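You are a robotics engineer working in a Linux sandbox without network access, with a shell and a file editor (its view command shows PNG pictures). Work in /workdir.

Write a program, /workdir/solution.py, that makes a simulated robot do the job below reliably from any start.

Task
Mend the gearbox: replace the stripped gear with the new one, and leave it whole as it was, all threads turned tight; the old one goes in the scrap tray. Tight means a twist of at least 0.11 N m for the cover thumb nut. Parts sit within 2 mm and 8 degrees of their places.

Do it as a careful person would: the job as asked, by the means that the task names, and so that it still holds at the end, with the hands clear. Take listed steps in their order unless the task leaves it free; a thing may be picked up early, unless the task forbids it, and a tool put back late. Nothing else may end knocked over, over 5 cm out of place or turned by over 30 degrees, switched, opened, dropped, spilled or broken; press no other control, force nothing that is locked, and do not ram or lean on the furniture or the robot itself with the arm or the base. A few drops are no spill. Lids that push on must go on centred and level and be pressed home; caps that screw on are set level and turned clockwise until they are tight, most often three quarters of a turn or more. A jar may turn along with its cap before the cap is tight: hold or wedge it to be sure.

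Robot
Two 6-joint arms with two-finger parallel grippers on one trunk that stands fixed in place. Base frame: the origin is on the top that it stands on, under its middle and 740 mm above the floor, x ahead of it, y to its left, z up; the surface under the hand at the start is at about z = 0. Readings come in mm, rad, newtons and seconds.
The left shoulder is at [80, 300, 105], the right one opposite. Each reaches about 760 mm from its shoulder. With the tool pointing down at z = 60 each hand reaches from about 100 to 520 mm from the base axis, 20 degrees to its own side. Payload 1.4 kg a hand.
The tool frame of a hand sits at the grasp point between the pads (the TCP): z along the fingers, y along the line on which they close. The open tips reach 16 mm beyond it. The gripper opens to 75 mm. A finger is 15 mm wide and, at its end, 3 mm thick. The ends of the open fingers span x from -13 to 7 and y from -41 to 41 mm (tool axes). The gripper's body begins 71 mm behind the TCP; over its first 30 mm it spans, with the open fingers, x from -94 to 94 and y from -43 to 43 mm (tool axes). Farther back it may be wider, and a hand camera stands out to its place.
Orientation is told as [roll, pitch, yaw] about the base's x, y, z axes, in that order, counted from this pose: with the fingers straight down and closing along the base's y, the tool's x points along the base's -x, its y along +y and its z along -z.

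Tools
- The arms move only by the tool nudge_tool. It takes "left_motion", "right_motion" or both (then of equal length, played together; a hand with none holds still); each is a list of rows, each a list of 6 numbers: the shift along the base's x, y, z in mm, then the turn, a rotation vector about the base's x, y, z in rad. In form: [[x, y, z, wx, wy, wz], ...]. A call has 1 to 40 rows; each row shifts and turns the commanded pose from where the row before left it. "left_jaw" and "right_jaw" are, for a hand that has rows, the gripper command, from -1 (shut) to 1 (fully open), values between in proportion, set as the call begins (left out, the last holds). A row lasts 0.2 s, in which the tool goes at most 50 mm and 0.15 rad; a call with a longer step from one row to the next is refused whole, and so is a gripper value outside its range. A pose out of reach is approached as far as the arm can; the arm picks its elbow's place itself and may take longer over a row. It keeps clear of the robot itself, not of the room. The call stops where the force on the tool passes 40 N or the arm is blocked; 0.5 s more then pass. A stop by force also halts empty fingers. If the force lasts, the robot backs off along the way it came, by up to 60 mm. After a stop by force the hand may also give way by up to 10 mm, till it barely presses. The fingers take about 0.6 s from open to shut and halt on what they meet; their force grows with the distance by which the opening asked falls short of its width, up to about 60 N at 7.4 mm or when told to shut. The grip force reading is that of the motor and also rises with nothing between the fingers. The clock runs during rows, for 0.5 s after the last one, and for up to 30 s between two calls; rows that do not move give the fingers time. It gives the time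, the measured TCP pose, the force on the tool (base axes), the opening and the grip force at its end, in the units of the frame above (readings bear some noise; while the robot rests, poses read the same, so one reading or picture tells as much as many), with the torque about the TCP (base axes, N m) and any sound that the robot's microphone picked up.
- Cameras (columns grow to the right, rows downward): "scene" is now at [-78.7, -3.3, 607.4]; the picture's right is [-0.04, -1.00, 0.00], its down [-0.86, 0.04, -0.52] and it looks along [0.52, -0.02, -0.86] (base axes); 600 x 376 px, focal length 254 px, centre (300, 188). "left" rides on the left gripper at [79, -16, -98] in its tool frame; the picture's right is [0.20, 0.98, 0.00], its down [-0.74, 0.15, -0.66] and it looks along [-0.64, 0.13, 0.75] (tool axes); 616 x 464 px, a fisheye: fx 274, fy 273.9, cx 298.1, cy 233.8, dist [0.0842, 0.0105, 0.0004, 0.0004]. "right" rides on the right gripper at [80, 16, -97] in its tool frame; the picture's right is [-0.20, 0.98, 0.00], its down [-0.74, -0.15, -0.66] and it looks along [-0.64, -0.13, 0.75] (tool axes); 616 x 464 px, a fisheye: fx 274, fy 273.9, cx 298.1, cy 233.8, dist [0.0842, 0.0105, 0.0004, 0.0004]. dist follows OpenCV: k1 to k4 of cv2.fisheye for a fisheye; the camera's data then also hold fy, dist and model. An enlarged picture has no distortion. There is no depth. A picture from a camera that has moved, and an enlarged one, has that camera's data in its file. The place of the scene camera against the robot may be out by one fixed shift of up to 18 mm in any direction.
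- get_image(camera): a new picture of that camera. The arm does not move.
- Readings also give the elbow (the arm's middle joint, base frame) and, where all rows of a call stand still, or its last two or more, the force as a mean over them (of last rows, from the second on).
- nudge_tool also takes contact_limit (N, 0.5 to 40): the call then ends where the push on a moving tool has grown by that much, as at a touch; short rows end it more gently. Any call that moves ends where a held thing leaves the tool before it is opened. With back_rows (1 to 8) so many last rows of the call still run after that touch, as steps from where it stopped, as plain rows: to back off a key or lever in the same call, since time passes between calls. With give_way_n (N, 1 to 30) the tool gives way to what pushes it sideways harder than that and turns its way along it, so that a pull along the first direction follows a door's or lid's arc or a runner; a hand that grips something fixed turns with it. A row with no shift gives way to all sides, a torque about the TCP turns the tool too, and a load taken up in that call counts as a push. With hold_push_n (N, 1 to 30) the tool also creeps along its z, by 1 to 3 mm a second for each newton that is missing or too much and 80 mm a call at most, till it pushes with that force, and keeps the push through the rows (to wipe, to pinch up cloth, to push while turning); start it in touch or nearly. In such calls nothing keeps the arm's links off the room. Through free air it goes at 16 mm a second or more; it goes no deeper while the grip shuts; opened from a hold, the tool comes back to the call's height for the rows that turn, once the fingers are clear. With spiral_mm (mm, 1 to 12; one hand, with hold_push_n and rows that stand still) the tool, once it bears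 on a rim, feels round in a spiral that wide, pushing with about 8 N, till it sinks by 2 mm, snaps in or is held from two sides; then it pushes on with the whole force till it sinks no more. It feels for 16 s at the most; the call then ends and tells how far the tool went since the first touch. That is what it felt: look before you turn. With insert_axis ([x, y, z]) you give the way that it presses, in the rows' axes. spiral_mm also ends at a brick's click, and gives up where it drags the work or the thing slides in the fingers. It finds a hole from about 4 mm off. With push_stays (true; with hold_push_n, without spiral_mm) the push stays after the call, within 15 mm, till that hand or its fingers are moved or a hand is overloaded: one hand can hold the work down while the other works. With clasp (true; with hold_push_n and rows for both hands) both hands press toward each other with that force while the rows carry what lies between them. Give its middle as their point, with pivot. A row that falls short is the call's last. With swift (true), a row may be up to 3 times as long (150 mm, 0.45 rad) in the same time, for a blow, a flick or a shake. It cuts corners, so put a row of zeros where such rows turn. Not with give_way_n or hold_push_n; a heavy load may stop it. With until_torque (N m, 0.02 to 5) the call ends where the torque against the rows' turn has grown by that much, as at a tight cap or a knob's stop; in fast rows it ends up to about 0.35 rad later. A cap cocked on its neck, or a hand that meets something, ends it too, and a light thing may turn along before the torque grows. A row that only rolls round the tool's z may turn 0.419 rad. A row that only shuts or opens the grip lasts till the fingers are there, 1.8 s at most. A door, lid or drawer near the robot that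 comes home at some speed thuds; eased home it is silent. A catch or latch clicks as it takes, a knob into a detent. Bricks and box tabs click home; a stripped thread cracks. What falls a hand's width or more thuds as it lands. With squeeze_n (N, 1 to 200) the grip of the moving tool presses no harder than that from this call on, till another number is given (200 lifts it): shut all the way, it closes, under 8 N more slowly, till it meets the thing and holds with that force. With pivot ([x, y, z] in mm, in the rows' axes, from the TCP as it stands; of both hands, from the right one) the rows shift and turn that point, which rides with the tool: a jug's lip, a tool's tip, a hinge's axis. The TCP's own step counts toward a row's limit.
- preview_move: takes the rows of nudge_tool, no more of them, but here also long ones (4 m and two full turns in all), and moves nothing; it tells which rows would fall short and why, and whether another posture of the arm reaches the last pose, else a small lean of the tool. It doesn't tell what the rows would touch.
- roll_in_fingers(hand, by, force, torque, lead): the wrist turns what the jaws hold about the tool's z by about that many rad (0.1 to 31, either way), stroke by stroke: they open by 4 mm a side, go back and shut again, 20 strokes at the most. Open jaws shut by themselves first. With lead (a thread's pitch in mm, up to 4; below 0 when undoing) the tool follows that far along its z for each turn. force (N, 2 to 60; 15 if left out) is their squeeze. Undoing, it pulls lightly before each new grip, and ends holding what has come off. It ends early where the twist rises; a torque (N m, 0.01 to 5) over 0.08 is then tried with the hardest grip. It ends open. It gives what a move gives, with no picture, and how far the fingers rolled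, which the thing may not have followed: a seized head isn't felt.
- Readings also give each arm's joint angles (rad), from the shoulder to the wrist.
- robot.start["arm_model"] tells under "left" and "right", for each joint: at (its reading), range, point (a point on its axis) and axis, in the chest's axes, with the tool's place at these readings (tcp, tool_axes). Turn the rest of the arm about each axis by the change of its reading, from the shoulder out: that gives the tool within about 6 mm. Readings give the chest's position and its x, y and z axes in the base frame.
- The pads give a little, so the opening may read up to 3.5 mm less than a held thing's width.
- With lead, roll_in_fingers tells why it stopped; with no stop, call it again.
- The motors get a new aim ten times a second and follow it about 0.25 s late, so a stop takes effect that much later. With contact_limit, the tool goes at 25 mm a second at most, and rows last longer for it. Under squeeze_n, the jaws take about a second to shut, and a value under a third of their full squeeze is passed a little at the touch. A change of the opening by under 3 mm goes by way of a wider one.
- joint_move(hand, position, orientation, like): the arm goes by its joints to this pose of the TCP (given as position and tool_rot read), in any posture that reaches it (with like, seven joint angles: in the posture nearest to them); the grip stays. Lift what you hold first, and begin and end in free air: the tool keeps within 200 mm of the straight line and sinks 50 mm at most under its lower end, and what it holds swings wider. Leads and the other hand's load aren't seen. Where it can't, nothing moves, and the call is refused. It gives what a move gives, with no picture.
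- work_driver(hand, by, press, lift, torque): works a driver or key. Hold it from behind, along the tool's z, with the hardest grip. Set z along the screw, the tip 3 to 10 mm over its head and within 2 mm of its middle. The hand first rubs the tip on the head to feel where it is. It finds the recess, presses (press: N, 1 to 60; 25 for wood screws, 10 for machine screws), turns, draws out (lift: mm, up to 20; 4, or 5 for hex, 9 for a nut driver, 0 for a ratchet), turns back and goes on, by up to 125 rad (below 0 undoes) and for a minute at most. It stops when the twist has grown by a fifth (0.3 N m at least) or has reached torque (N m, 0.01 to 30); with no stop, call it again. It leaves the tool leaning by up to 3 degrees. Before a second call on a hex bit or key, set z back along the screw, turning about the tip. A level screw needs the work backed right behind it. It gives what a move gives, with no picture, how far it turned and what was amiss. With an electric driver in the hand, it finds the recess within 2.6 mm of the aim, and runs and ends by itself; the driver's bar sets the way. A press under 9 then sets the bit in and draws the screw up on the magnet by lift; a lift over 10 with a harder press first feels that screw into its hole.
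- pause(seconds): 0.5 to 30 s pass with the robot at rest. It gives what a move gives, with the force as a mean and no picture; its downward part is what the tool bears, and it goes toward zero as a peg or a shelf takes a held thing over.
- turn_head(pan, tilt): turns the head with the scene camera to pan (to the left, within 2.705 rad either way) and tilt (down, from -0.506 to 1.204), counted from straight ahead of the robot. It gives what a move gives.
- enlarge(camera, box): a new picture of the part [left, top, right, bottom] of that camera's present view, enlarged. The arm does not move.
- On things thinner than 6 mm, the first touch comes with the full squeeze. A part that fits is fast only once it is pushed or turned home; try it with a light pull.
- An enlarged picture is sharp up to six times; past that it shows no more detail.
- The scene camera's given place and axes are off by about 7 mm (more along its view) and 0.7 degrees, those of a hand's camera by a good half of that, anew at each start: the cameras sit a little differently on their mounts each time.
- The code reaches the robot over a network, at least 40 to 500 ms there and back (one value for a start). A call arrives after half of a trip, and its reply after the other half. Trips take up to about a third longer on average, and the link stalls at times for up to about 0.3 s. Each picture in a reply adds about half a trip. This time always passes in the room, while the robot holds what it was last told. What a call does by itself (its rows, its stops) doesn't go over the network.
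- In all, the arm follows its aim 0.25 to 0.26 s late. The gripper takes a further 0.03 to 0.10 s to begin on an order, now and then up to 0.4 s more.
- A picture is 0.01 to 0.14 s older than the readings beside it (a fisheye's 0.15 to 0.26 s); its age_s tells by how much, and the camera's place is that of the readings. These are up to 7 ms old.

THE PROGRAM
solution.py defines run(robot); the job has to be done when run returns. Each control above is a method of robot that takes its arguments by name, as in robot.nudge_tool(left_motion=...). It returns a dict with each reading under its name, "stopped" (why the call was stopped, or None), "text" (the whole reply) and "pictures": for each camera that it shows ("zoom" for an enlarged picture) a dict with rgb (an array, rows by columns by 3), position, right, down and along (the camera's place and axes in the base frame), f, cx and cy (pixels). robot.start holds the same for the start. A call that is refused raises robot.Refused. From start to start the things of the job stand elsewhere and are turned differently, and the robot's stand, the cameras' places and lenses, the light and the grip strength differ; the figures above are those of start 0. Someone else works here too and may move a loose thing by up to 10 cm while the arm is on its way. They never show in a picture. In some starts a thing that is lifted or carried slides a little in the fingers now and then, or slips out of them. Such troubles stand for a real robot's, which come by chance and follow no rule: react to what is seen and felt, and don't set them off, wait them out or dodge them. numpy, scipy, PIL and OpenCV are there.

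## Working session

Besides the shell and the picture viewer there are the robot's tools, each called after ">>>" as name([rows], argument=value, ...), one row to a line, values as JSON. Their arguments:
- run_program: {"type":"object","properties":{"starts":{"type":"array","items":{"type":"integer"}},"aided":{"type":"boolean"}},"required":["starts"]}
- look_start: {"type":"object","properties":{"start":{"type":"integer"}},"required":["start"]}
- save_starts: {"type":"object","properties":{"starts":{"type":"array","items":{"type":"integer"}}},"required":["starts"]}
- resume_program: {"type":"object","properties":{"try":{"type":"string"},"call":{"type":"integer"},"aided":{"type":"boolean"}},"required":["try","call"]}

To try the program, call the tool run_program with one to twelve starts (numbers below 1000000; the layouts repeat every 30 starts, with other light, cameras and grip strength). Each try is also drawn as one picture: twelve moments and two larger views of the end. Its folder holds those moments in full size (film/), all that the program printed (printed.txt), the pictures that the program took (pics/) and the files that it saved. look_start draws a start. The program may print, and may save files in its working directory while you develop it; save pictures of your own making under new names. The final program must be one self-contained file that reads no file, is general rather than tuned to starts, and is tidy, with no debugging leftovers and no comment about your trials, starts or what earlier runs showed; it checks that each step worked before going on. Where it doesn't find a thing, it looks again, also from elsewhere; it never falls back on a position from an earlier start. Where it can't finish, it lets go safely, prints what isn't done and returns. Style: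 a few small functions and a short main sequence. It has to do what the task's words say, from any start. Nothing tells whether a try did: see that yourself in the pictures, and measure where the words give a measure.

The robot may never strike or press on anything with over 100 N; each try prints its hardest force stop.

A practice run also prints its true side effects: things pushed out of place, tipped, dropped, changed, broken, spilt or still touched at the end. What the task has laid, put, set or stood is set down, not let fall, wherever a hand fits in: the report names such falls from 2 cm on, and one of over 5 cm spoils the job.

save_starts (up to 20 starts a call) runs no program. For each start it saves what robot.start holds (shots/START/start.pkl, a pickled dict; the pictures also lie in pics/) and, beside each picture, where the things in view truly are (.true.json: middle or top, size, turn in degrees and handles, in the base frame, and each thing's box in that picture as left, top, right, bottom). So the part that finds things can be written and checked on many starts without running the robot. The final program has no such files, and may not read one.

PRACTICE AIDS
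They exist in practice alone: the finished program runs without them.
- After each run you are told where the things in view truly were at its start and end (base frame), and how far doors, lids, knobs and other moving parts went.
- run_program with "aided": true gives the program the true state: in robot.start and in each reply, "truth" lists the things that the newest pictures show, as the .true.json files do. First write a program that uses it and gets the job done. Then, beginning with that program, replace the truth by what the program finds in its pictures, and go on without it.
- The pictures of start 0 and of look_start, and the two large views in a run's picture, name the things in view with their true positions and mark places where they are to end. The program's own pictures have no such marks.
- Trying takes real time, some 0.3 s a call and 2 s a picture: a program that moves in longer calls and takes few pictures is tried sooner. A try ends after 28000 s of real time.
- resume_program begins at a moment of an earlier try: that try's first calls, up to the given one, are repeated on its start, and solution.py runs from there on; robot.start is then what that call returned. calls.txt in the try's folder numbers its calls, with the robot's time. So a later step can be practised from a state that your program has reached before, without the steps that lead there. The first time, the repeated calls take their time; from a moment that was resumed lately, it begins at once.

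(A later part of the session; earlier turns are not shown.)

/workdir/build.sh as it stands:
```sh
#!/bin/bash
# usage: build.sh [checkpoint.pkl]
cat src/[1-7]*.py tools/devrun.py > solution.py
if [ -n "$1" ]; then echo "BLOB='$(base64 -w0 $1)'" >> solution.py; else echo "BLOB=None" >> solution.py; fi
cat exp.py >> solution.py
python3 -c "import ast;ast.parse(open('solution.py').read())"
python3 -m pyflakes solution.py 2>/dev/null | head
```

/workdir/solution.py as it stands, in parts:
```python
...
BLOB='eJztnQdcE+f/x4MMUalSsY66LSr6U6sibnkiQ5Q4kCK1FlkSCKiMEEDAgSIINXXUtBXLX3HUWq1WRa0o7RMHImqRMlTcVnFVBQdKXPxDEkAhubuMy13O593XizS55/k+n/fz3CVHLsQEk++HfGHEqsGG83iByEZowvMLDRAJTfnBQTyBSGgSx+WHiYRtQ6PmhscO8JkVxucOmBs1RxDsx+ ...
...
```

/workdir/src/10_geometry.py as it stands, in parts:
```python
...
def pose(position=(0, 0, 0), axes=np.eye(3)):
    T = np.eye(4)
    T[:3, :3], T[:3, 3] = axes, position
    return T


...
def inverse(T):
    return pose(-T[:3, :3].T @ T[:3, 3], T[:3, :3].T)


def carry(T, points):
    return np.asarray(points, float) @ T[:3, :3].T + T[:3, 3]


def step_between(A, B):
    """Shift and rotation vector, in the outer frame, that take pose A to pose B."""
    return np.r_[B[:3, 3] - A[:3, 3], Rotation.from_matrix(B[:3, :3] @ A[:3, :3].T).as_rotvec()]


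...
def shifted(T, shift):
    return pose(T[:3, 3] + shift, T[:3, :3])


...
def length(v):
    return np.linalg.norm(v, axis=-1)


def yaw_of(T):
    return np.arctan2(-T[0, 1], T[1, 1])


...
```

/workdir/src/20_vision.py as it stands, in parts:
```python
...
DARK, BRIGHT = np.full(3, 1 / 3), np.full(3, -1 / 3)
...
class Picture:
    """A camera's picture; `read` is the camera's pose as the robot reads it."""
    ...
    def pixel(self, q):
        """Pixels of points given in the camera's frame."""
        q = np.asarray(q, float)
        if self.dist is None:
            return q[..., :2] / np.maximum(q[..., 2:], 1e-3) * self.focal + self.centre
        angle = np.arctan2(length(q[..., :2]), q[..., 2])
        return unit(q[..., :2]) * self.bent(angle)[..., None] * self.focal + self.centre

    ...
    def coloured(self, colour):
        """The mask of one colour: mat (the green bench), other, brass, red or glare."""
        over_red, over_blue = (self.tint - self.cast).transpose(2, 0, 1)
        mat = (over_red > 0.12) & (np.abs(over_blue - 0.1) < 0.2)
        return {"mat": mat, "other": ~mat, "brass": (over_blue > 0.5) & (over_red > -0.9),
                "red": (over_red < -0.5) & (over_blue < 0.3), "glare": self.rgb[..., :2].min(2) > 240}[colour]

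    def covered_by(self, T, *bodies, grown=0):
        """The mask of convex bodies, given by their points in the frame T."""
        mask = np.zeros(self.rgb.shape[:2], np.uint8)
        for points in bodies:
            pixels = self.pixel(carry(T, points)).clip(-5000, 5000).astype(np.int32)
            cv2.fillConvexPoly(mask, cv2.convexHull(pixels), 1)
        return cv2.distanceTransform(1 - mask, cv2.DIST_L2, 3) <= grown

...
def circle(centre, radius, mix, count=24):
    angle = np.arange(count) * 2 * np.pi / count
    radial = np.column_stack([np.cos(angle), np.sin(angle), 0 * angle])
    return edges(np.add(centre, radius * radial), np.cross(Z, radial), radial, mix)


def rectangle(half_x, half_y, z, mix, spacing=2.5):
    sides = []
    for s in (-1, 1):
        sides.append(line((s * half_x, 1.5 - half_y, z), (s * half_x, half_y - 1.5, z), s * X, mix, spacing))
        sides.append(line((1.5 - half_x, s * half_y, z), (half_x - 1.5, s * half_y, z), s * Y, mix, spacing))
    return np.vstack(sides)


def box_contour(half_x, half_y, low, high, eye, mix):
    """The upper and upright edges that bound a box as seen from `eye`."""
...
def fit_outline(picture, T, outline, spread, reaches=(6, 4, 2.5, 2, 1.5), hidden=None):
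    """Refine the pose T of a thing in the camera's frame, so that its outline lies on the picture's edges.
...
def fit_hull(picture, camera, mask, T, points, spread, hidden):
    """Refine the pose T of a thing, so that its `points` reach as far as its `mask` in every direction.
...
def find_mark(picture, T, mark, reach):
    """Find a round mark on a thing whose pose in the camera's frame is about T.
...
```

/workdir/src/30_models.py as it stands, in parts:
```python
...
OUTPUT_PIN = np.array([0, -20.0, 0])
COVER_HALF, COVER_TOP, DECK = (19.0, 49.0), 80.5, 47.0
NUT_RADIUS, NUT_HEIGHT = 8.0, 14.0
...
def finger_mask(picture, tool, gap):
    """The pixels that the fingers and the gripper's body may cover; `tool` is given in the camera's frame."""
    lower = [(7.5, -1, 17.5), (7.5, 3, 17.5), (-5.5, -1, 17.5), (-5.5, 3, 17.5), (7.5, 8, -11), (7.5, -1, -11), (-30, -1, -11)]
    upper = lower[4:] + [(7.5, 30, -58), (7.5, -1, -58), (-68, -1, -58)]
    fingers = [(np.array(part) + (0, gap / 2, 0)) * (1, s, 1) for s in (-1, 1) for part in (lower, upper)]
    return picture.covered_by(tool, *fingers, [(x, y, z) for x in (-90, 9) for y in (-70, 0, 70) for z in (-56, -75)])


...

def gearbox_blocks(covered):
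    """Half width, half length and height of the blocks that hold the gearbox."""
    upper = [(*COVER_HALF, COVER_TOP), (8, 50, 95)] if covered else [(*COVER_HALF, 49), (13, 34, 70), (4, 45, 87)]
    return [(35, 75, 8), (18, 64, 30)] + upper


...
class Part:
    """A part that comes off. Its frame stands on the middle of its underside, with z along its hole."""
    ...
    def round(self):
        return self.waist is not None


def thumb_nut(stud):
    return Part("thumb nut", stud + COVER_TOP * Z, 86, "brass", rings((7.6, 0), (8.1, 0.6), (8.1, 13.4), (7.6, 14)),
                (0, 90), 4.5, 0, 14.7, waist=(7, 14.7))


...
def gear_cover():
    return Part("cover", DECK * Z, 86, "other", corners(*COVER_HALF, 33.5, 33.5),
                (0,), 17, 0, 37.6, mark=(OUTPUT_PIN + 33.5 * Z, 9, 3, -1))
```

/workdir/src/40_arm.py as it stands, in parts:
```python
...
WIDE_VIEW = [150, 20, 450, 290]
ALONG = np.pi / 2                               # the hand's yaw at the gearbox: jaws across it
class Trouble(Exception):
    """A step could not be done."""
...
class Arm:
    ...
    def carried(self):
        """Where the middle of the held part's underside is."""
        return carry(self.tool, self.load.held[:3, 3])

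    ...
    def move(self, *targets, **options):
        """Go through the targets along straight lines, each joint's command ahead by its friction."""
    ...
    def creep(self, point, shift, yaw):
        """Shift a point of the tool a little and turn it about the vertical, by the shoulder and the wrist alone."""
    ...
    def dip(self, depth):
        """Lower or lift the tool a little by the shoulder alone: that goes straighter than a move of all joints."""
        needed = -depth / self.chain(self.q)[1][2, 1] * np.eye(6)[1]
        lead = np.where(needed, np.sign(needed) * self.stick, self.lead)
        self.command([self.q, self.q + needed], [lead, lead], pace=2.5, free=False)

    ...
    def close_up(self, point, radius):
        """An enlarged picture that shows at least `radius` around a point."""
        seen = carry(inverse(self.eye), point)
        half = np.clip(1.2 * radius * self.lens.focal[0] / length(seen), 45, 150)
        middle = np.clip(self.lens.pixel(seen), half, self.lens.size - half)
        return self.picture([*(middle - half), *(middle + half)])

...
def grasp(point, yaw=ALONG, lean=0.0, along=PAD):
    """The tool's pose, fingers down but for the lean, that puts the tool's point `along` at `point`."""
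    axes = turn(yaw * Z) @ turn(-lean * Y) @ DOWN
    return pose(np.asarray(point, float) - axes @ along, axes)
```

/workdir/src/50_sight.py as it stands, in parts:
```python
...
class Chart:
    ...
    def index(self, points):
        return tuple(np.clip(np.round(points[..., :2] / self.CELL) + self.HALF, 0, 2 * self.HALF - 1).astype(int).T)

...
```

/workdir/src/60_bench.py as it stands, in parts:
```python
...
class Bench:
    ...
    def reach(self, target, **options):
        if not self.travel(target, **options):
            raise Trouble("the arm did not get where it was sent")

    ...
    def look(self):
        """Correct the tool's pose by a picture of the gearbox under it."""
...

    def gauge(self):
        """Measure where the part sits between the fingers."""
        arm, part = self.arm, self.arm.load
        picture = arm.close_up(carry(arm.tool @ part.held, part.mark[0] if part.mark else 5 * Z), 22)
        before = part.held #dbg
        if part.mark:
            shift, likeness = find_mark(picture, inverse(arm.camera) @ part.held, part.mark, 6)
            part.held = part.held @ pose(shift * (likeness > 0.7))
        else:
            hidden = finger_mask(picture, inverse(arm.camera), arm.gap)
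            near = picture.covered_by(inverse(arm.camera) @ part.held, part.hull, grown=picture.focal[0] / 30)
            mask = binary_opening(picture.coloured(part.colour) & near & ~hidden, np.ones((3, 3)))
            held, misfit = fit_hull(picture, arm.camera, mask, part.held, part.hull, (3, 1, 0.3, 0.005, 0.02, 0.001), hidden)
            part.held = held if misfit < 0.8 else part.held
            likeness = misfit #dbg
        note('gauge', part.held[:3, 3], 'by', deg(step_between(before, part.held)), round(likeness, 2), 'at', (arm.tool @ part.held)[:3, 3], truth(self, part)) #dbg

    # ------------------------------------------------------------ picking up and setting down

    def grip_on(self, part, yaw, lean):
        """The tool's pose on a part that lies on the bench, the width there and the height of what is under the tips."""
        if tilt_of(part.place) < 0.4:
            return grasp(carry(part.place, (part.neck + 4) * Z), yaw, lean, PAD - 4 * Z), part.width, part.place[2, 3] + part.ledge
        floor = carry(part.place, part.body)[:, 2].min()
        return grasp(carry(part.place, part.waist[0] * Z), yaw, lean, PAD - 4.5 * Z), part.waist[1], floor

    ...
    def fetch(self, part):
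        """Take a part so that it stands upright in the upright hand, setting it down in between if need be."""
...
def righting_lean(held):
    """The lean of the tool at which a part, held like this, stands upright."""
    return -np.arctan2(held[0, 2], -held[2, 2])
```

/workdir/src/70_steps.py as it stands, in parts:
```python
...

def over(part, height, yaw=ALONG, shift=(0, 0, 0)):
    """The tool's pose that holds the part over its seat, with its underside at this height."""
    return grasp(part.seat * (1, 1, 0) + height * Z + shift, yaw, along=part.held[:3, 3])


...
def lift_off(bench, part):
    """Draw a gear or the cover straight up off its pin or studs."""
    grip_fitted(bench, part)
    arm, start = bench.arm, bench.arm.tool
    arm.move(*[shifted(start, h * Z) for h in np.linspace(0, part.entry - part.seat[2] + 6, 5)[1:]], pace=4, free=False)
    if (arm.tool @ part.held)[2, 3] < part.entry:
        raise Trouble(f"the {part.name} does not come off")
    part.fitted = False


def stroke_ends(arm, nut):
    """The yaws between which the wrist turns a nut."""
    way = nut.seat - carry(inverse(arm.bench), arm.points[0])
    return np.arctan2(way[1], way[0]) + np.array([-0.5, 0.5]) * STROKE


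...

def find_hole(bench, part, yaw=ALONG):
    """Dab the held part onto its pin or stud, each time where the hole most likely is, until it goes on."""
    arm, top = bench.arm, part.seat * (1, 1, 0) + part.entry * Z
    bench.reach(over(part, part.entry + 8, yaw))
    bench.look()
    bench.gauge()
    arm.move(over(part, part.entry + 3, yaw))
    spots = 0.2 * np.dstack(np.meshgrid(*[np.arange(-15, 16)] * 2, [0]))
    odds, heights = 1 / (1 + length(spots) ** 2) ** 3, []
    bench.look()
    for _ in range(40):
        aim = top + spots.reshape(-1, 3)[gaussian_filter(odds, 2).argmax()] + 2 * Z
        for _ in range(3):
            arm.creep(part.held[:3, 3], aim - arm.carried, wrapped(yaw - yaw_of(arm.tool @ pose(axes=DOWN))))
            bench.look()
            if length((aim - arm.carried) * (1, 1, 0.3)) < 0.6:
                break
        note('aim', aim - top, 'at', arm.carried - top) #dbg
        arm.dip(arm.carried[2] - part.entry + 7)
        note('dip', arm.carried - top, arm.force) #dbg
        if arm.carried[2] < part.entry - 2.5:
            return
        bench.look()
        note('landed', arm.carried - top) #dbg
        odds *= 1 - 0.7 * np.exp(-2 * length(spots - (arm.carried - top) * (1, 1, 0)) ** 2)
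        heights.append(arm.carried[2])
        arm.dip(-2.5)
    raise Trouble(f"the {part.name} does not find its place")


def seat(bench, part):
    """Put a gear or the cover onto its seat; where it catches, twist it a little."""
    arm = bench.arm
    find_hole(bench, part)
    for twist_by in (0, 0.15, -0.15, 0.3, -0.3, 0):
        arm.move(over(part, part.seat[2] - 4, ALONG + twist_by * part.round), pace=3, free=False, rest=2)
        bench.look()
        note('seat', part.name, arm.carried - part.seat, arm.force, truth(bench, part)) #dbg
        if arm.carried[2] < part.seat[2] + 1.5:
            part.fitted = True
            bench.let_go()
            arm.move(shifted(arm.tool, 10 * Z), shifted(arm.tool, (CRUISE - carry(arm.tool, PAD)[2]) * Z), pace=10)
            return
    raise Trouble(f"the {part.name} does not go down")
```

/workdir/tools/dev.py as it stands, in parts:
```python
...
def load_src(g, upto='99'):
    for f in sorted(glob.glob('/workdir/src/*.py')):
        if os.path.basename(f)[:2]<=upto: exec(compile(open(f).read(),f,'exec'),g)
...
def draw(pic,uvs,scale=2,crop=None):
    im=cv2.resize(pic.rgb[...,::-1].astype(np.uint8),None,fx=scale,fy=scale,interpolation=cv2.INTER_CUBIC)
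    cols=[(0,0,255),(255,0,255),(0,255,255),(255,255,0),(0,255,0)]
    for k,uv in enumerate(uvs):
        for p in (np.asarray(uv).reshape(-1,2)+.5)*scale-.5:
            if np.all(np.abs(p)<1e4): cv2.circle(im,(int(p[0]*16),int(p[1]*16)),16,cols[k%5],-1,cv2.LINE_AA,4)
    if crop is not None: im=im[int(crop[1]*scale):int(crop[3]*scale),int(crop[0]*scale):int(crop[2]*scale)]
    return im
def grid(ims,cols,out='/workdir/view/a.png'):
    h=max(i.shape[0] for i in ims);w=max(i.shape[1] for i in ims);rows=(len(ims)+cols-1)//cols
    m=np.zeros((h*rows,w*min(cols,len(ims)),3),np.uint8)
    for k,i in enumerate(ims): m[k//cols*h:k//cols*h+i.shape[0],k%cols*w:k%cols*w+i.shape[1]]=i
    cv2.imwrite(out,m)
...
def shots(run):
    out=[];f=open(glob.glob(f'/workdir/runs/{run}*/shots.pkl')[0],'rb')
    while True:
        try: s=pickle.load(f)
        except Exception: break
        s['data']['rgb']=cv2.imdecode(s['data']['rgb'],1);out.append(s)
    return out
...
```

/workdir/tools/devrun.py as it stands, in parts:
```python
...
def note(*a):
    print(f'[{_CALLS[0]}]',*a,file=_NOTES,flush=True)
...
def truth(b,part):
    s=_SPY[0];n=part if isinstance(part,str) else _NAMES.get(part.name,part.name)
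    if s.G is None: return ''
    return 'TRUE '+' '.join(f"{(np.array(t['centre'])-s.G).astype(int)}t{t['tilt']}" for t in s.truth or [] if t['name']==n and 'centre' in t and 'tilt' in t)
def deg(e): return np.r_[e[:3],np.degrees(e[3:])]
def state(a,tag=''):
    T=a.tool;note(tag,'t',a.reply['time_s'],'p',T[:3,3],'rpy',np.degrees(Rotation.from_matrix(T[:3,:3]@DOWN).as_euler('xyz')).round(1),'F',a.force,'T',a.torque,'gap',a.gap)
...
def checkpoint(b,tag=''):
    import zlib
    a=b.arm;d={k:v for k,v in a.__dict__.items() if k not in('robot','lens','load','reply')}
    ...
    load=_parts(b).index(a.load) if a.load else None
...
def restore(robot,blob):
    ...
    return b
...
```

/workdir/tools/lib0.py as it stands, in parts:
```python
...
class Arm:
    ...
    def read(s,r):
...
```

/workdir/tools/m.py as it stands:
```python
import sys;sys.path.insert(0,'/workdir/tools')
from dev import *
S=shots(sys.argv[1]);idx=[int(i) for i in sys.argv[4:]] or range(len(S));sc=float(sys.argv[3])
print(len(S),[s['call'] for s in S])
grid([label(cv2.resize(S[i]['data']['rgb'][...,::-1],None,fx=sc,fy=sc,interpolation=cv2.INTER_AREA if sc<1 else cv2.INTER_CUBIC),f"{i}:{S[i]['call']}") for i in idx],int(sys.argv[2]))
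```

```bash
cd /workdir && cat runs/023*/notes.txt | cut -c1-190; ls runs/023*/pics | tail
```

```text
[241] 12.2 TRUE [79 -8 38]t0
[243] look 0.65 [-0.95 -0.65  0.69  0.05  0.04  0.32]
[244] gauge [-0.34 -0.11 26.11] by [-0.76 -0.11  0.    0.    0.    0.  ] 0.97 at [ -2.21 -19.97  82.73] TRUE [ -2 -20  96]t0
[246] look 0.67 [-0.04  1.76 -0.38 -0.06 -0.03  0.11]
[250] look 0.69 [ 0.35 -0.1  -0.49  0.05 -0.02 -0.03]
[254] look 0.67 [ 0.38 -1.09  0.48 -0.05 -0.07  0.02]
[258] look 0.66 [ 0.02  0.49  0.1   0.06 -0.1  -0.19]
[258] aim [0. 0. 2.] at [-1.25  0.54 -0.01]
[259] dip [-0.53  0.18 -0.12] [-3.6 -0.6  3.3]
[260] look 0.68 [-0.66  0.34  0.1  -0.01  0.06  0.02]
[260] landed [-1.21  0.51 -0.03]
[265] look 0.67 [ 0.11  0.38 -0.28  0.    0.05  0.08]
[265] aim [0. 0. 2.] at [-0.29  0.13  1.78]
[266] dip [-0.75  0.23 -9.26] [-1.7 -1.1  0.5]
[268] look 0.68 [-0.6  -0.27  0.37 -0.12  0.2   0.11]
[268] seat output gear [-0.17 -0.37  0.29] [3.22 2.06 2.61] TRUE [  0 -20  73]t0
[271] look 0.72 [ 0.6   0.37 -0.58 -0.02 -0.21 -0.05]
[271] CHECKPOINT output seated t 506.0 real 18:42:12
[271] grip 0.0 [90.3  0. ] [ 0.33 75.  ]
[273] hover cover [-57.72 148.99  -3.09] by [-2.05  3.64 -3.59 -0.    0.89  0.37] 0.13 TRUE [-56 146  17]t0
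[279] touch True 3.32 [-1.3 -1.4  4.8]
[281] closed 37.8 37.6
[282] CHECKPOINT cover held t 521.6 real 18:42:30
[284] look 0.67 [-0.61 -0.28  0.51  0.14  0.01 -0.03]
[285] gauge [ 1.54 -0.25 32.45] by [-0.5  -0.25  0.    0.    0.    0.  ] 0.87 at [  1.03   1.02 100.77] TRUE [  1   1 119]t1
[289] look 0.59 [ 0.03 -0.37  0.47  0.01 -0.28 -0.19]
[293] look 0.59 [ 0.58  0.29 -0.9  -0.03  0.06  0.05]
[293]  t 531.3 p [ -0.48   1.59 118.19] rpy [ 0.6  0.4 90.3] F [3.8 2.1 0.5] T [ 0.   -0.02 -0.07] gap 37.8
[293] [-0.54 -0.19 85.75]
[297] look 0.61 [-0.45  0.35  0.32  0.03 -0.12  0.16]
[297]  t 534.8 p [ -1.22   0.1  120.66] rpy [ 0.   0.2 89.9] F [-2.7 -1.5 -0.3] T [ 0.   -0.05  0.  ] gap 37.8
[297] [-1.   -1.56 88.22]
[312] True [-0.21  0.42 55.41]
[313] look 0.58 [ 0.15 -1.87  0.63  0.09  0.15 -0.17]
[313] [-0.15 -1.4  56.03] TRUE [ 0 -2 74]t0
[315] END t None real 18:43:43
336_zoom.json
336_zoom.png
340_zoom.json
340_zoom.png
356_zoom.json
356_zoom.png
357_right.json
357_right.png
358_zoom.json
358_zoom.png
```

```bash
cd /workdir && python3 tools/m.py 023 3 0.8 -7 -6 -5 -3 -2 -1; python3 - <<'EOF'
import cv2,glob
fs=sorted(glob.glob('/workdir/runs/023_start21/pics/*'));print([f.split('/')[-1] for f in fs if f.endswith('png')][-12:])
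EOF
```

```text
19 [243, 244, 246, 250, 254, 258, 260, 265, 268, 271, 273, 284, 285, 286, 289, 293, 297, 313, 314]
['313_zoom.png', '315_zoom.png', '327_zoom.png', '328_zoom.png', '329_right.png', '330_zoom.png', '332_zoom.png', '336_zoom.png', '340_zoom.png', '356_zoom.png', '357_right.png', '358_zoom.png']
```

View /workdir/view/a.png

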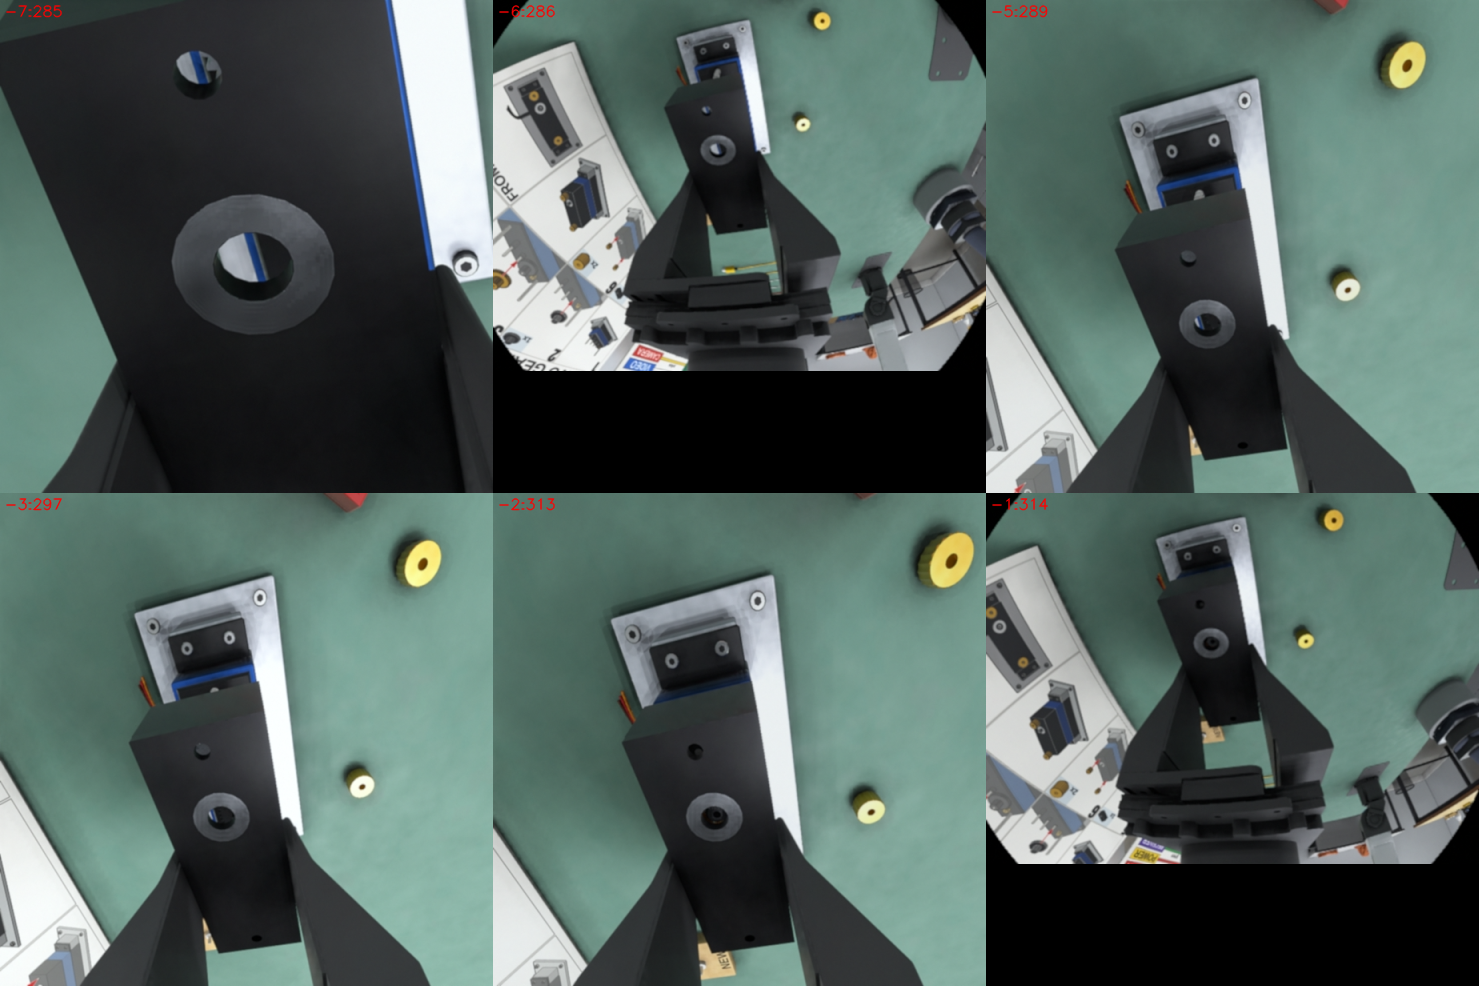

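```bash
cd /workdir && cat > tools/g1.py <<'EOF'
import sys;sys.path.insert(0,'/workdir/tools')
from dev import *
g={'note':print};load_src(g,'50');globals().update(g)
def cover_outline(eye):
    foot = rectangle(*COVER_HALF, 0, DARK)
    return np.vstack([box_contour(*COVER_HALF, 0, 33.5, eye, DARK), foot[np.sum((eye - foot[:, :3]) * foot[:, 6:9], 1) > 0],
                      circle(OUTPUT_PIN + 33.5 * Z, 9, BRIGHT)])
S=shots(sys.argv[1]);ims=[]
for s in S:
    if s['load'] and s['load'][0]=='cover':
        p=Picture(s['data']);cam=s['camera'];held=s['load'][1]
        hid=finger_mask(p,inverse(cam),s['gap'])
        T,sh=fit_outline(p,inverse(cam)@held,cover_outline,(3,3,3,.03,.01,.01),np.array([8,5,3,2,1.5,1.5])*p.focal[0]/500,hid)
        h=cam@T;print(s['call'],round(p.focal[0]),round(sh,2),h[:3,3],deg(step_between(held,h)) if 0 else np.r_[step_between(held,h)[:3],np.degrees(step_between(held,h)[3:])],'top',carry(s['tool']@h,33.5*Z))
        ims.append(draw(p,[p.pixel(carry(T,cover_outline(inverse(T)[:3,3])[:,:3]))],1))
grid(ims[:6],3)
EOF
python3 tools/g1.py 023
```

```text
284 436 0.75 [ 2.81  0.46 29.97] [ 0.77  0.46 -2.48 -0.21  0.52  0.28] top [  0.73   0.27 136.23]
285 1263 0.65 [ 3.24  0.44 29.56] [ 1.19  0.44 -2.89 -0.06  0.36  0.21] top [  0.04  -0.54 137.15]
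286 274 0.77 [ 2.61  0.29 30.52] [ 1.07  0.54 -1.93 -0.28  0.2   0.16] top [  0.34  -0.01 136.19]
289 436 0.9 [ 2.01 -0.2  30.96] [ 0.47  0.05 -1.49  0.29 -0.28 -0.06] top [ -1.38  -0.38 124.83]
293 436 0.88 [ 2.   -0.2  30.97] [ 0.46  0.05 -1.48  0.27 -0.28 -0.06] top [ -0.97  -0.83 121.64]
297 436 0.9 [ 2.   -0.2  30.96] [ 0.46  0.04 -1.49  0.29 -0.28 -0.06] top [ -0.72  -2.39 122.89]
313 436 0.83 [ 1.95 -0.2  31.  ] [ 0.41  0.05 -1.45  0.23 -0.29 -0.02] top [-0.28 -0.07 90.37]
314 274 0.72 [ 1.95 -0.37 31.32] [ 0.41 -0.12 -1.13  0.35 -0.35 -0.07] top [-0.02 -1.98 90.67]
```

View /workdir/view/a.png

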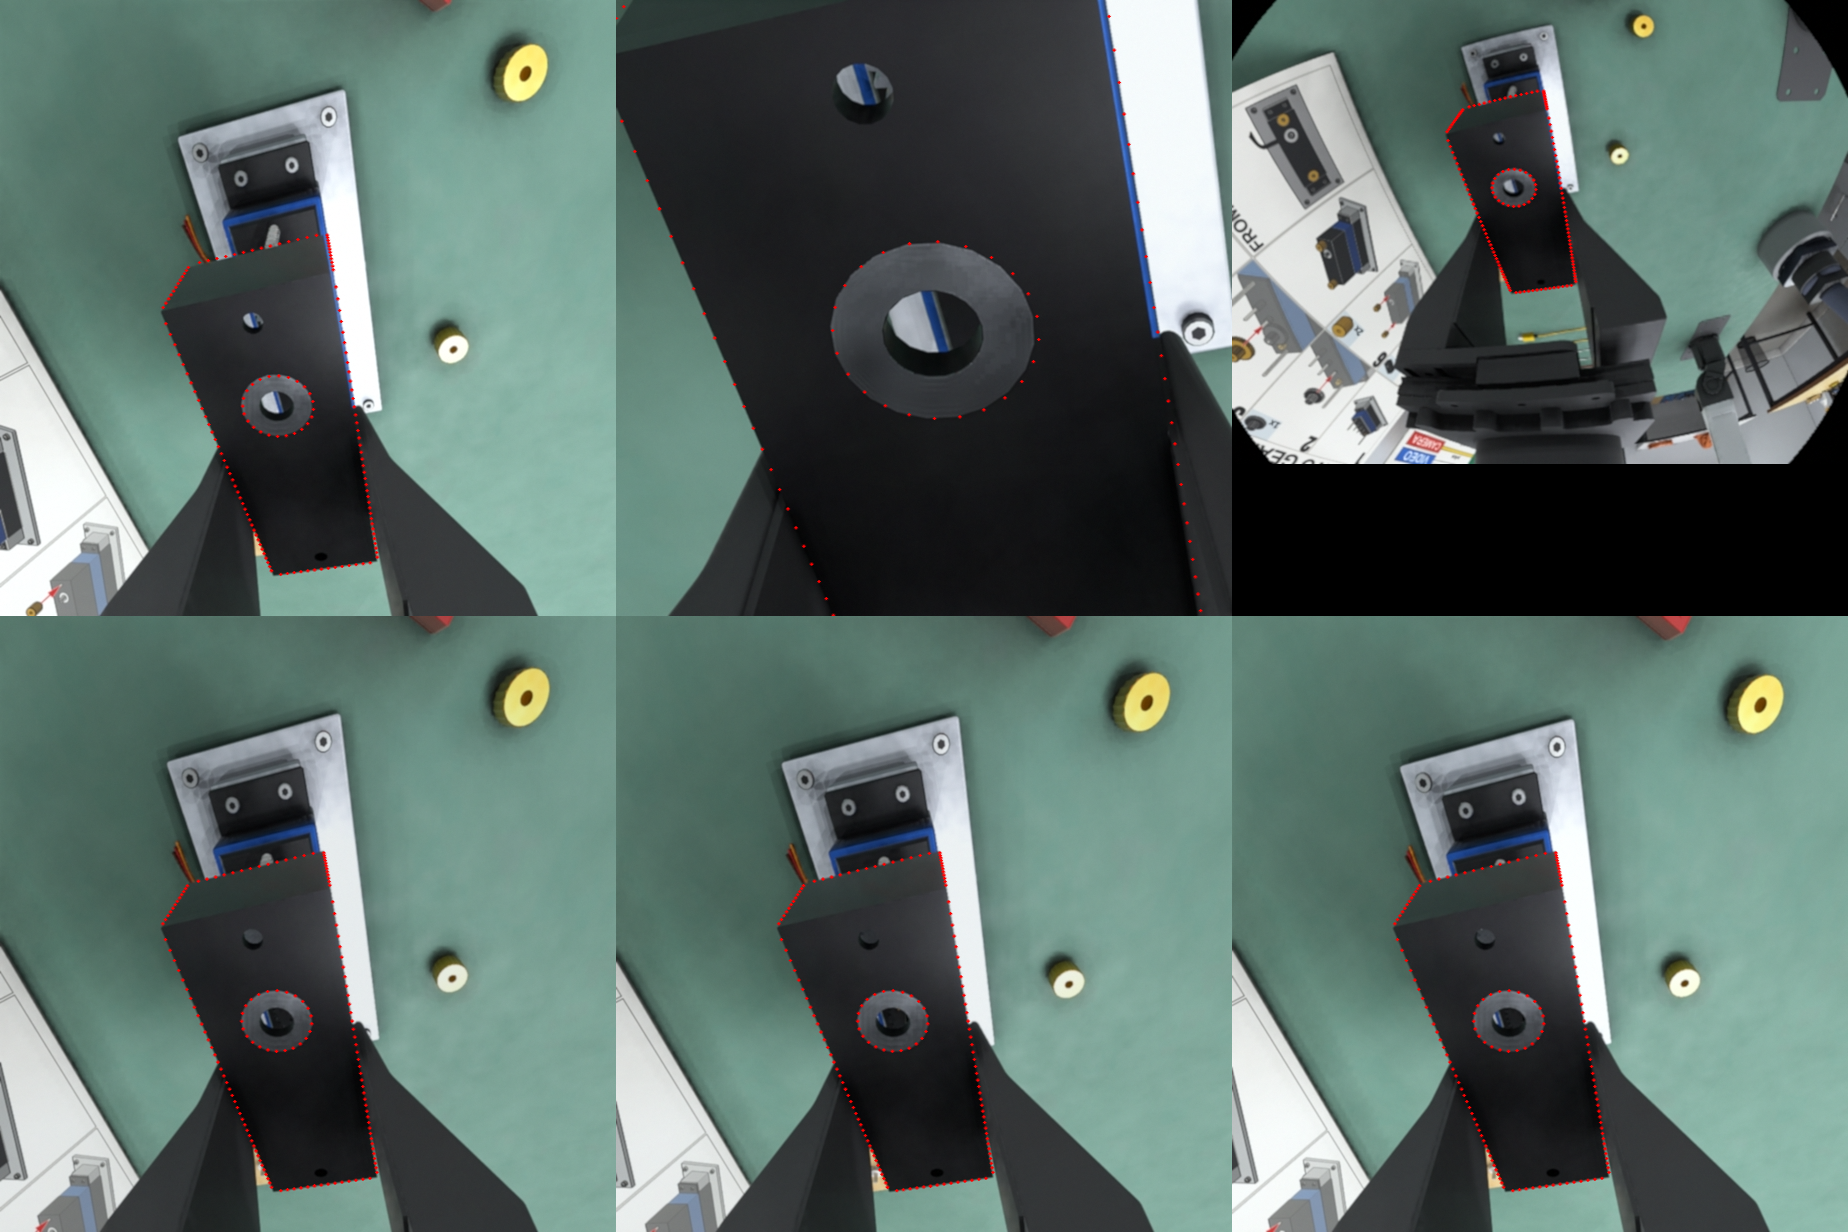

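```bash
cd /workdir && python3 - <<'EOF'
p='src/30_models.py';s=open(p).read()
s=s.replace('''


def gearbox_blocks(''','''

def cover_outline(eye):
    """The edges that bound the loose cover as seen from `eye`, and the ring on it."""
    foot, height = rectangle(*COVER_HALF, 0, DARK), COVER_TOP - DECK
    return np.vstack([box_contour(*COVER_HALF, 0, height, eye, DARK), circle(OUTPUT_PIN + height * Z, 9, BRIGHT),
                      foot[np.sum((eye - foot[:, :3]) * foot[:, 6:9], 1) > 0]])


def gearbox_blocks(''')
s=s.replace('Part("cover", DECK * Z, 86,','Part("cover", DECK * Z, 57.2,')
s=s.replace('COVER_HALF, COVER_TOP, DECK = (19.0, 49.0), 80.5, 47.0','COVER_HALF, COVER_TOP, DECK, STUD_TOP = (19.0, 49.0), 80.5, 47.0, 86.0')
s=s.replace('stud + COVER_TOP * Z, 86,','stud + COVER_TOP * Z, STUD_TOP,')
open(p,'w').write(s)

p='src/60_bench.py';s=open(p).read()
a=s.index('    def gauge(');b=s.index('    # ------------------------------------------------------------ picking up')
s=s[:a]+'''    def gauge(self):
        """Measure where the part sits between the fingers."""
        arm, part = self.arm, self.arm.load
        picture = arm.close_up(carry(arm.tool @ part.held, part.hull.mean(0)), 22) if part.round else arm.picture(WIDE_VIEW)
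        seen, hidden = inverse(arm.camera) @ part.held, finger_mask(picture, inverse(arm.camera), arm.gap)
        before = part.held #dbg
        if not part.round:
            seen, share = fit_outline(picture, seen, cover_outline, (3, 1, 3, 0.05, 0.01, 0.01), (10, 7, 4, 2.5, 1.5, 1.5), hidden)
            part.held = arm.camera @ seen if share > 0.6 else part.held
            likeness = share #dbg
        elif part.mark:
            shift, likeness = find_mark(picture, seen, part.mark, 6)
            part.held = part.held @ pose(shift * (likeness > 0.7))
        else:
            near = picture.covered_by(seen, part.hull, grown=picture.focal[0] / 30)
            mask = binary_opening(picture.coloured(part.colour) & near & ~hidden, np.ones((3, 3)))
            held, misfit = fit_hull(picture, arm.camera, mask, part.held, part.hull, (3, 1, 0.3, 0.005, 0.02, 0.001), hidden)
            part.held = held if misfit < 0.8 else part.held
            likeness = misfit #dbg
        note('gauge', part.held[:3, 3], 'by', deg(step_between(before, part.held)), round(likeness, 2), 'at', arm.carried, truth(self, part)) #dbg

'''+s[b:]
open(p,'w').write(s)

p='src/70_steps.py';s=open(p).read()
s=s.replace('''def over(part, height, yaw=ALONG, shift=(0, 0, 0)):
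    """The tool's pose that holds the part over its seat, with its underside at this height."""
    return grasp(part.seat * (1, 1, 0) + height * Z + shift, yaw, along=part.held[:3, 3])''','''def over(part, height, yaw=ALONG):
    """The tool's pose that holds the part upright over its seat, with its underside at this height."""
    return grasp(part.seat * (1, 1, 0) + height * Z, yaw, righting_lean(part.held), part.held[:3, 3])''')
s=s.replace('''np.linspace(0, part.entry - part.seat[2] + 6, 5)[1:]], pace=4, free=False)
    if (arm.tool @ part.held)[2, 3] < part.entry:''','''np.linspace(0, STUD_TOP + 5 - part.seat[2], 6)[1:]], pace=4, free=False)
    if arm.carried[2] < STUD_TOP:''')
a=s.index('def find_hole(');b=s.index('def seat(')
s=s[:a]+'''def centre(bench, part, aim):
    """Bring the held part to a point by what the camera sees, the cover also in line with the gearbox."""
    arm = bench.arm
    for attempt in range(4):
        miss, askew = aim - arm.carried, 0 if part.round else -yaw_of(arm.tool @ part.held)
        if attempt == 3 or attempt and length([*miss * (1, 1, 0.3), 40 * askew]) < 0.6:
            return
        arm.creep(part.held[:3, 3], miss, askew)
        bench.look()


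def dab(bench, part, spread):
    """Dab the held part onto its pin or stud, each time where the hole most likely is. Tells whether it went on."""
    arm, top = bench.arm, part.seat * (1, 1, 0) + part.entry * Z
    spots = 0.2 * np.dstack(np.meshgrid(*[np.arange(-15, 16)] * 2, [0]))
    odds, heights = np.exp(-0.5 * length(spots / (0.7 * spread, spread, 1)) ** 2), []
    for _ in range(int(6 * spread)):
        centre(bench, part, top + spots.reshape(-1, 3)[gaussian_filter(odds, 2).argmax()] + 2 * Z)
        note('aim', spots.reshape(-1, 3)[gaussian_filter(odds, 2).argmax()], 'at', arm.carried - top, np.degrees(yaw_of(arm.tool @ part.held)).round(2)) #dbg
        arm.dip(arm.carried[2] - part.entry + 7)
        note('dip', arm.carried - top, arm.force) #dbg
        if arm.carried[2] < part.entry - 2.5:
            return True
        bench.look()
        note('landed', arm.carried - top, np.degrees(yaw_of(arm.tool @ part.held)).round(2), truth(bench, part)) #dbg
        odds *= 1 - 0.7 * np.exp(-2 * length(spots - (arm.carried - top) * (1, 1, 0)) ** 2)
        heights.append(arm.carried[2])
        arm.dip(-2.5)
    part.held = shifted(part.held, np.clip(np.median(heights) - part.entry, -3, 3) * Z)
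    return False


def find_hole(bench, part, yaw=ALONG):
    """Get the held part started on its pin or stud."""
    bench.reach(over(part, STUD_TOP + 7, yaw))
    bench.look()
    bench.gauge()
    for spread in (0.6, 0.8, 1.2, 1.6):
        bench.arm.move(over(part, part.entry + 7, yaw), pace=6)
        bench.look()
        bench.gauge()
        bench.arm.move(over(part, part.entry + 3, yaw))
        bench.look()
        if dab(bench, part, spread):
            return
    raise Trouble(f"the {part.name} does not find its place")


'''+s[b:]
open(p,'w').write(s)
EOF
cat > exp.py <<'EOF'
@guarded
def run(robot):
    b=restore(robot,BLOB);a=b.arm
    p=b.cover;seat(b,p);b.look();checkpoint(b,'cover seated')
    nut=b.nuts[0];b.fetch(nut);checkpoint(b,'nut held')
    start,end=stroke_ends(a,nut)
    b.reach(over(nut,93,end));b.look();b.gauge();a.move(over(nut,89,end));b.look()
    centre(b,nut,nut.seat*(1,1,0)+88*Z);note(a.carried);a.dip(a.carried[2]-78);state(a);note(a.carried);b.look();note(a.carried,truth(b,nut));checkpoint(b,'nut on stud')
EOF
./build.sh runs/023_start21/cp282.pkl; tail -5 runs/023_start21/calls.txt; grep -c . runs/023_start21/calls.txt;  sed -n 280,286p runs/023_start21/calls.txt
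```

```text
311 549.5 s nudge_tool
312 550.4 s nudge_tool
313 550.5 s enlarge
314 551.6 s get_image
315 551.7 s enlarge
315
280 518.2 s nudge_tool
281 519.8 s nudge_tool
282 521.6 s nudge_tool
283 524.8 s nudge_tool
284 524.9 s enlarge
285 526.2 s enlarge
286 526.4 s get_image
```

>>> resume_program(try="023_start21", call=282, aided=true)

```text
start 21: the program ran to its end; ended at 558 s after 32 calls; force stops 0; side effects: winch cover is still touched; picture: runs/024_start21/film.png
truly, at the start (base frame, mm): new gear middle [251.0, -220.0, 7.0], turned 30.0 degrees; steel output gear middle [337.0, -228.0, 73.0], turned -90.0 degrees; gear cover middle [337.0, -208.0, 64.0], turned -90.0 degrees; cover thumb nut middle [337.0, -166.0, 87.0], turned -90.0 degrees; cover thumb nut middle [337.0, -250.0, 87.0], turned -90.0 degrees; scrap tray top [280.0, -356.0, 4.0], turned -39.0 degrees; white signal plug middle [415.0, 279.0, 5.0], turned -90.0 degrees; red signal plug middle [415.0, 325.0, 5.0], turned -90.0 degrees; white signal plug middle [415.0, 235.0, 5.0], turned -90.0 degrees; white signal lead middle [314.0, 257.0, 2.0]; yellow signal plug middle [415.0, 189.0, 5.0], turned -90.0 degrees; scrap tray middle [280.0, -356.0, 11.0], turned -39.0 degrees; yellow signal plug middle [415.0, 145.0, 5.0], turned -90.0 degrees; yellow signal lead middle [314.0, 167.0, 2.0]; servo leaflet middle [590.0, -117.0, 133.0], turned -95.0 degrees; wiring chart middle [646.0, 392.0, 133.0], turned -90.0 degrees
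truly, at the end (base frame, mm): steel output gear middle [337.0, -228.0, 73.0], turned -87.0 degrees; gear cover middle [337.0, -208.0, 64.0], turned -90.0 degrees; cover thumb nut middle [238.0, -273.0, 7.0], turned -97.0 degrees; cover thumb nut middle [262.0, -169.0, 7.0], turned -94.0 degrees; stripped gear middle [281.0, -355.0, 11.0], turned -72.0 degrees; scrap tray top [281.0, -356.0, 4.0], turned -39.0 degrees; scrap tray middle [281.0, -356.0, 11.0], turned -39.0 degrees; spare gear block middle [397.0, -48.0, 12.0], turned -90.0 degrees; white signal lead middle [314.0, 257.0, 2.0]; red signal plug middle [415.0, 325.0, 5.0], turned -90.0 degrees; white signal plug middle [415.0, 279.0, 5.0], turned -90.0 degrees; white signal plug middle [415.0, 235.0, 5.0], turned -90.0 degrees; yellow signal lead middle [314.0, 167.0, 2.0]; servo leaflet middle [590.0, -117.0, 133.0], turned -95.0 degrees; yellow signal plug middle [415.0, 189.0, 5.0], turned -90.0 degrees; yellow signal plug middle [415.0, 145.0, 5.0], turned -90.0 degrees
```

```bash
cd /workdir && grep -v '\] look 0.[5-9]' runs/024*/notes.txt | cut -c1-190
```

```text
[285] gauge [ 3.35  0.2  32.16] by [ 1.31  0.2  -0.29 -0.25  0.31  0.27] 0.9 at [-0.02 -2.78 97.66] TRUE [  1  -2 114]t0
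[288] gauge [ 4.6   0.95 30.56] by [ 1.25  0.75 -1.59 -0.26  1.33  0.48] 0.68 at [ 0.85 -2.02 62.42] TRUE [ 2  0 76]t0
[301] aim [0. 0. 0.] at [-0.34 -0.2   3.07] 0.19
[302] dip [-2.12 -0.33 -5.68] [-1.7 -0.1  0.8]
[304] seat cover [-1.23 -1.38  2.76] [4.33 2.42 4.84] TRUE [ 0  0 65]t1
[306] seat cover [-1.23 -1.47  2.8 ] [-1.35  0.72  5.46] TRUE [ 0  0 65]t1
[308] seat cover [-1.23 -1.48  2.91] [-5.1  -0.99  2.05] TRUE [ 0  0 65]t1
[310] seat cover [-0.97 -1.52  2.83] [-5.26 -2.1   2.68] TRUE [ 0  0 65]t1
[312] seat cover [-0.96 -1.52  2.73] [-4.41 -2.14  2.59] TRUE [ 0  0 65]t1
[314] seat cover [-0.95 -1.6   2.61] [-1.16 -0.45  5.53] TRUE [ 0  0 64]t1
[314] Traceback (most recent call last):
  File "solution.py", line 1354, in run
    try: f(Spy(robot))
         ~^^^^^^^^^^^^
  File "solution.py", line 1362, in run
    p=b.cover;seat(b,p);b.look();checkpoint(b,'cover seated')
              ~~~~^^^^^
  File "solution.py", line 1288, in seat
    raise Trouble(f"the {part.name} does not go down")
<run_path>.Trouble: the cover does not go down

[314] END t None real 18:49:45
```

```bash
cd /workdir && grep 'look' runs/024*/notes.txt | cut -c1-100; python3 tools/g1.py 024
```

```text
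[284] look 0.63 [-0.71 -1.33  0.42  0.07 -0.15 -0.23]
[287] look 0.67 [ 0.76 -0.9   0.95  0.24  0.34 -0.03]
[290] look 0.59 [-0.27  0.98 -0.71 -0.37 -0.4   0.16]
[294] look 0.57 [-0.18 -0.66  0.18  0.28  0.11 -0.18]
[297] look 0.55 [-0.31  1.08 -0.35 -0.16  0.1   0.17]
[301] look 0.6 [-0.21 -0.06  0.08  0.15  0.07  0.2 ]
[304] look 0.58 [ 0.27 -0.28  0.23 -0.06 -0.1  -0.09]
[306] look 0.58 [-0.01 -0.01  0.13 -0.06 -0.14 -0.13]
[308] look 0.62 [-0.09 -0.13  0.11  0.03  0.02  0.05]
[310] look 0.59 [ 0.13 -0.52  0.03  0.04 -0.01 -0.15]
[312] look 0.58 [ 0.13 -0.89  0.02  0.06 -0.11 -0.11]
[314] look 0.58 [ 0.21  0.16  0.07 -0.03  0.01 -0.07]
    p=b.cover;seat(b,p);b.look();checkpoint(b,'cover seated')
284 436 0.9 [ 3.39  0.23 32.13] [ 1.35  0.23 -0.32 -0.28  0.35  0.27] top [  0.52  -1.44 130.78]
285 436 0.9 [ 3.37  0.22 32.15] [ 1.33  0.22 -0.3  -0.27  0.33  0.27] top [ -0.2   -2.76 131.17]
287 436 0.66 [ 4.67  1.01 30.57] [ 1.31  0.81 -1.59 -0.41  0.86  0.33] top [ 0.74 -0.75 94.97]
288 436 0.68 [ 4.62  0.98 30.54] [ 1.27  0.78 -1.62 -0.31  1.35  0.49] top [ 1.49 -1.33 95.93]
290 436 0.67 [ 5.17  1.46 29.64] [ 0.57  0.51 -0.92 -0.35  0.55  0.23] top [ 1.39 -1.06 95.87]
294 436 0.84 [ 3.05 -0.13 32.48] [-1.55 -1.08  1.92  0.66 -1.51 -0.58] top [ 0.02  0.93 89.07]
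297 436 0.84 [ 3.06 -0.07 32.45] [-1.54 -1.02  1.89  0.57 -1.51 -0.58] top [ 0.04 -0.76 89.5 ]
301 436 0.69 [ 4.56  0.86 31.12] [-0.04 -0.09  0.56 -0.34 -0.55 -0.22] top [ 0.29 -0.36 93.13]
304 436 0.82 [ 3.03 -0.17 32.48] [-1.57 -1.12  1.92  0.71 -1.49 -0.55] top [-0.65 -0.22 81.15]
306 436 0.82 [ 3.05 -0.16 32.49] [-1.56 -1.12  1.92  0.69 -1.45 -0.55] top [-0.48 -0.6  81.29]
308 436 0.82 [ 3.06 -0.16 32.48] [-1.54 -1.11  1.92  0.68 -1.42 -0.55] top [-0.4  -0.5  81.42]
310 436 0.81 [ 3.14 -0.06 32.43] [-1.46 -1.01  1.86  0.52 -1.35 -0.55] top [-0.3  -0.16 81.48]
312 436 0.82 [ 3.15 -0.03 32.42] [-1.45 -0.98  1.85  0.47 -1.33 -0.55] top [-0.28  0.24 81.4 ]
314 436 0.83 [ 3.19  0.01 32.38] [-1.42 -0.95  1.82  0.42 -1.31 -0.55] top [-0.35 -0.87 81.24]
```

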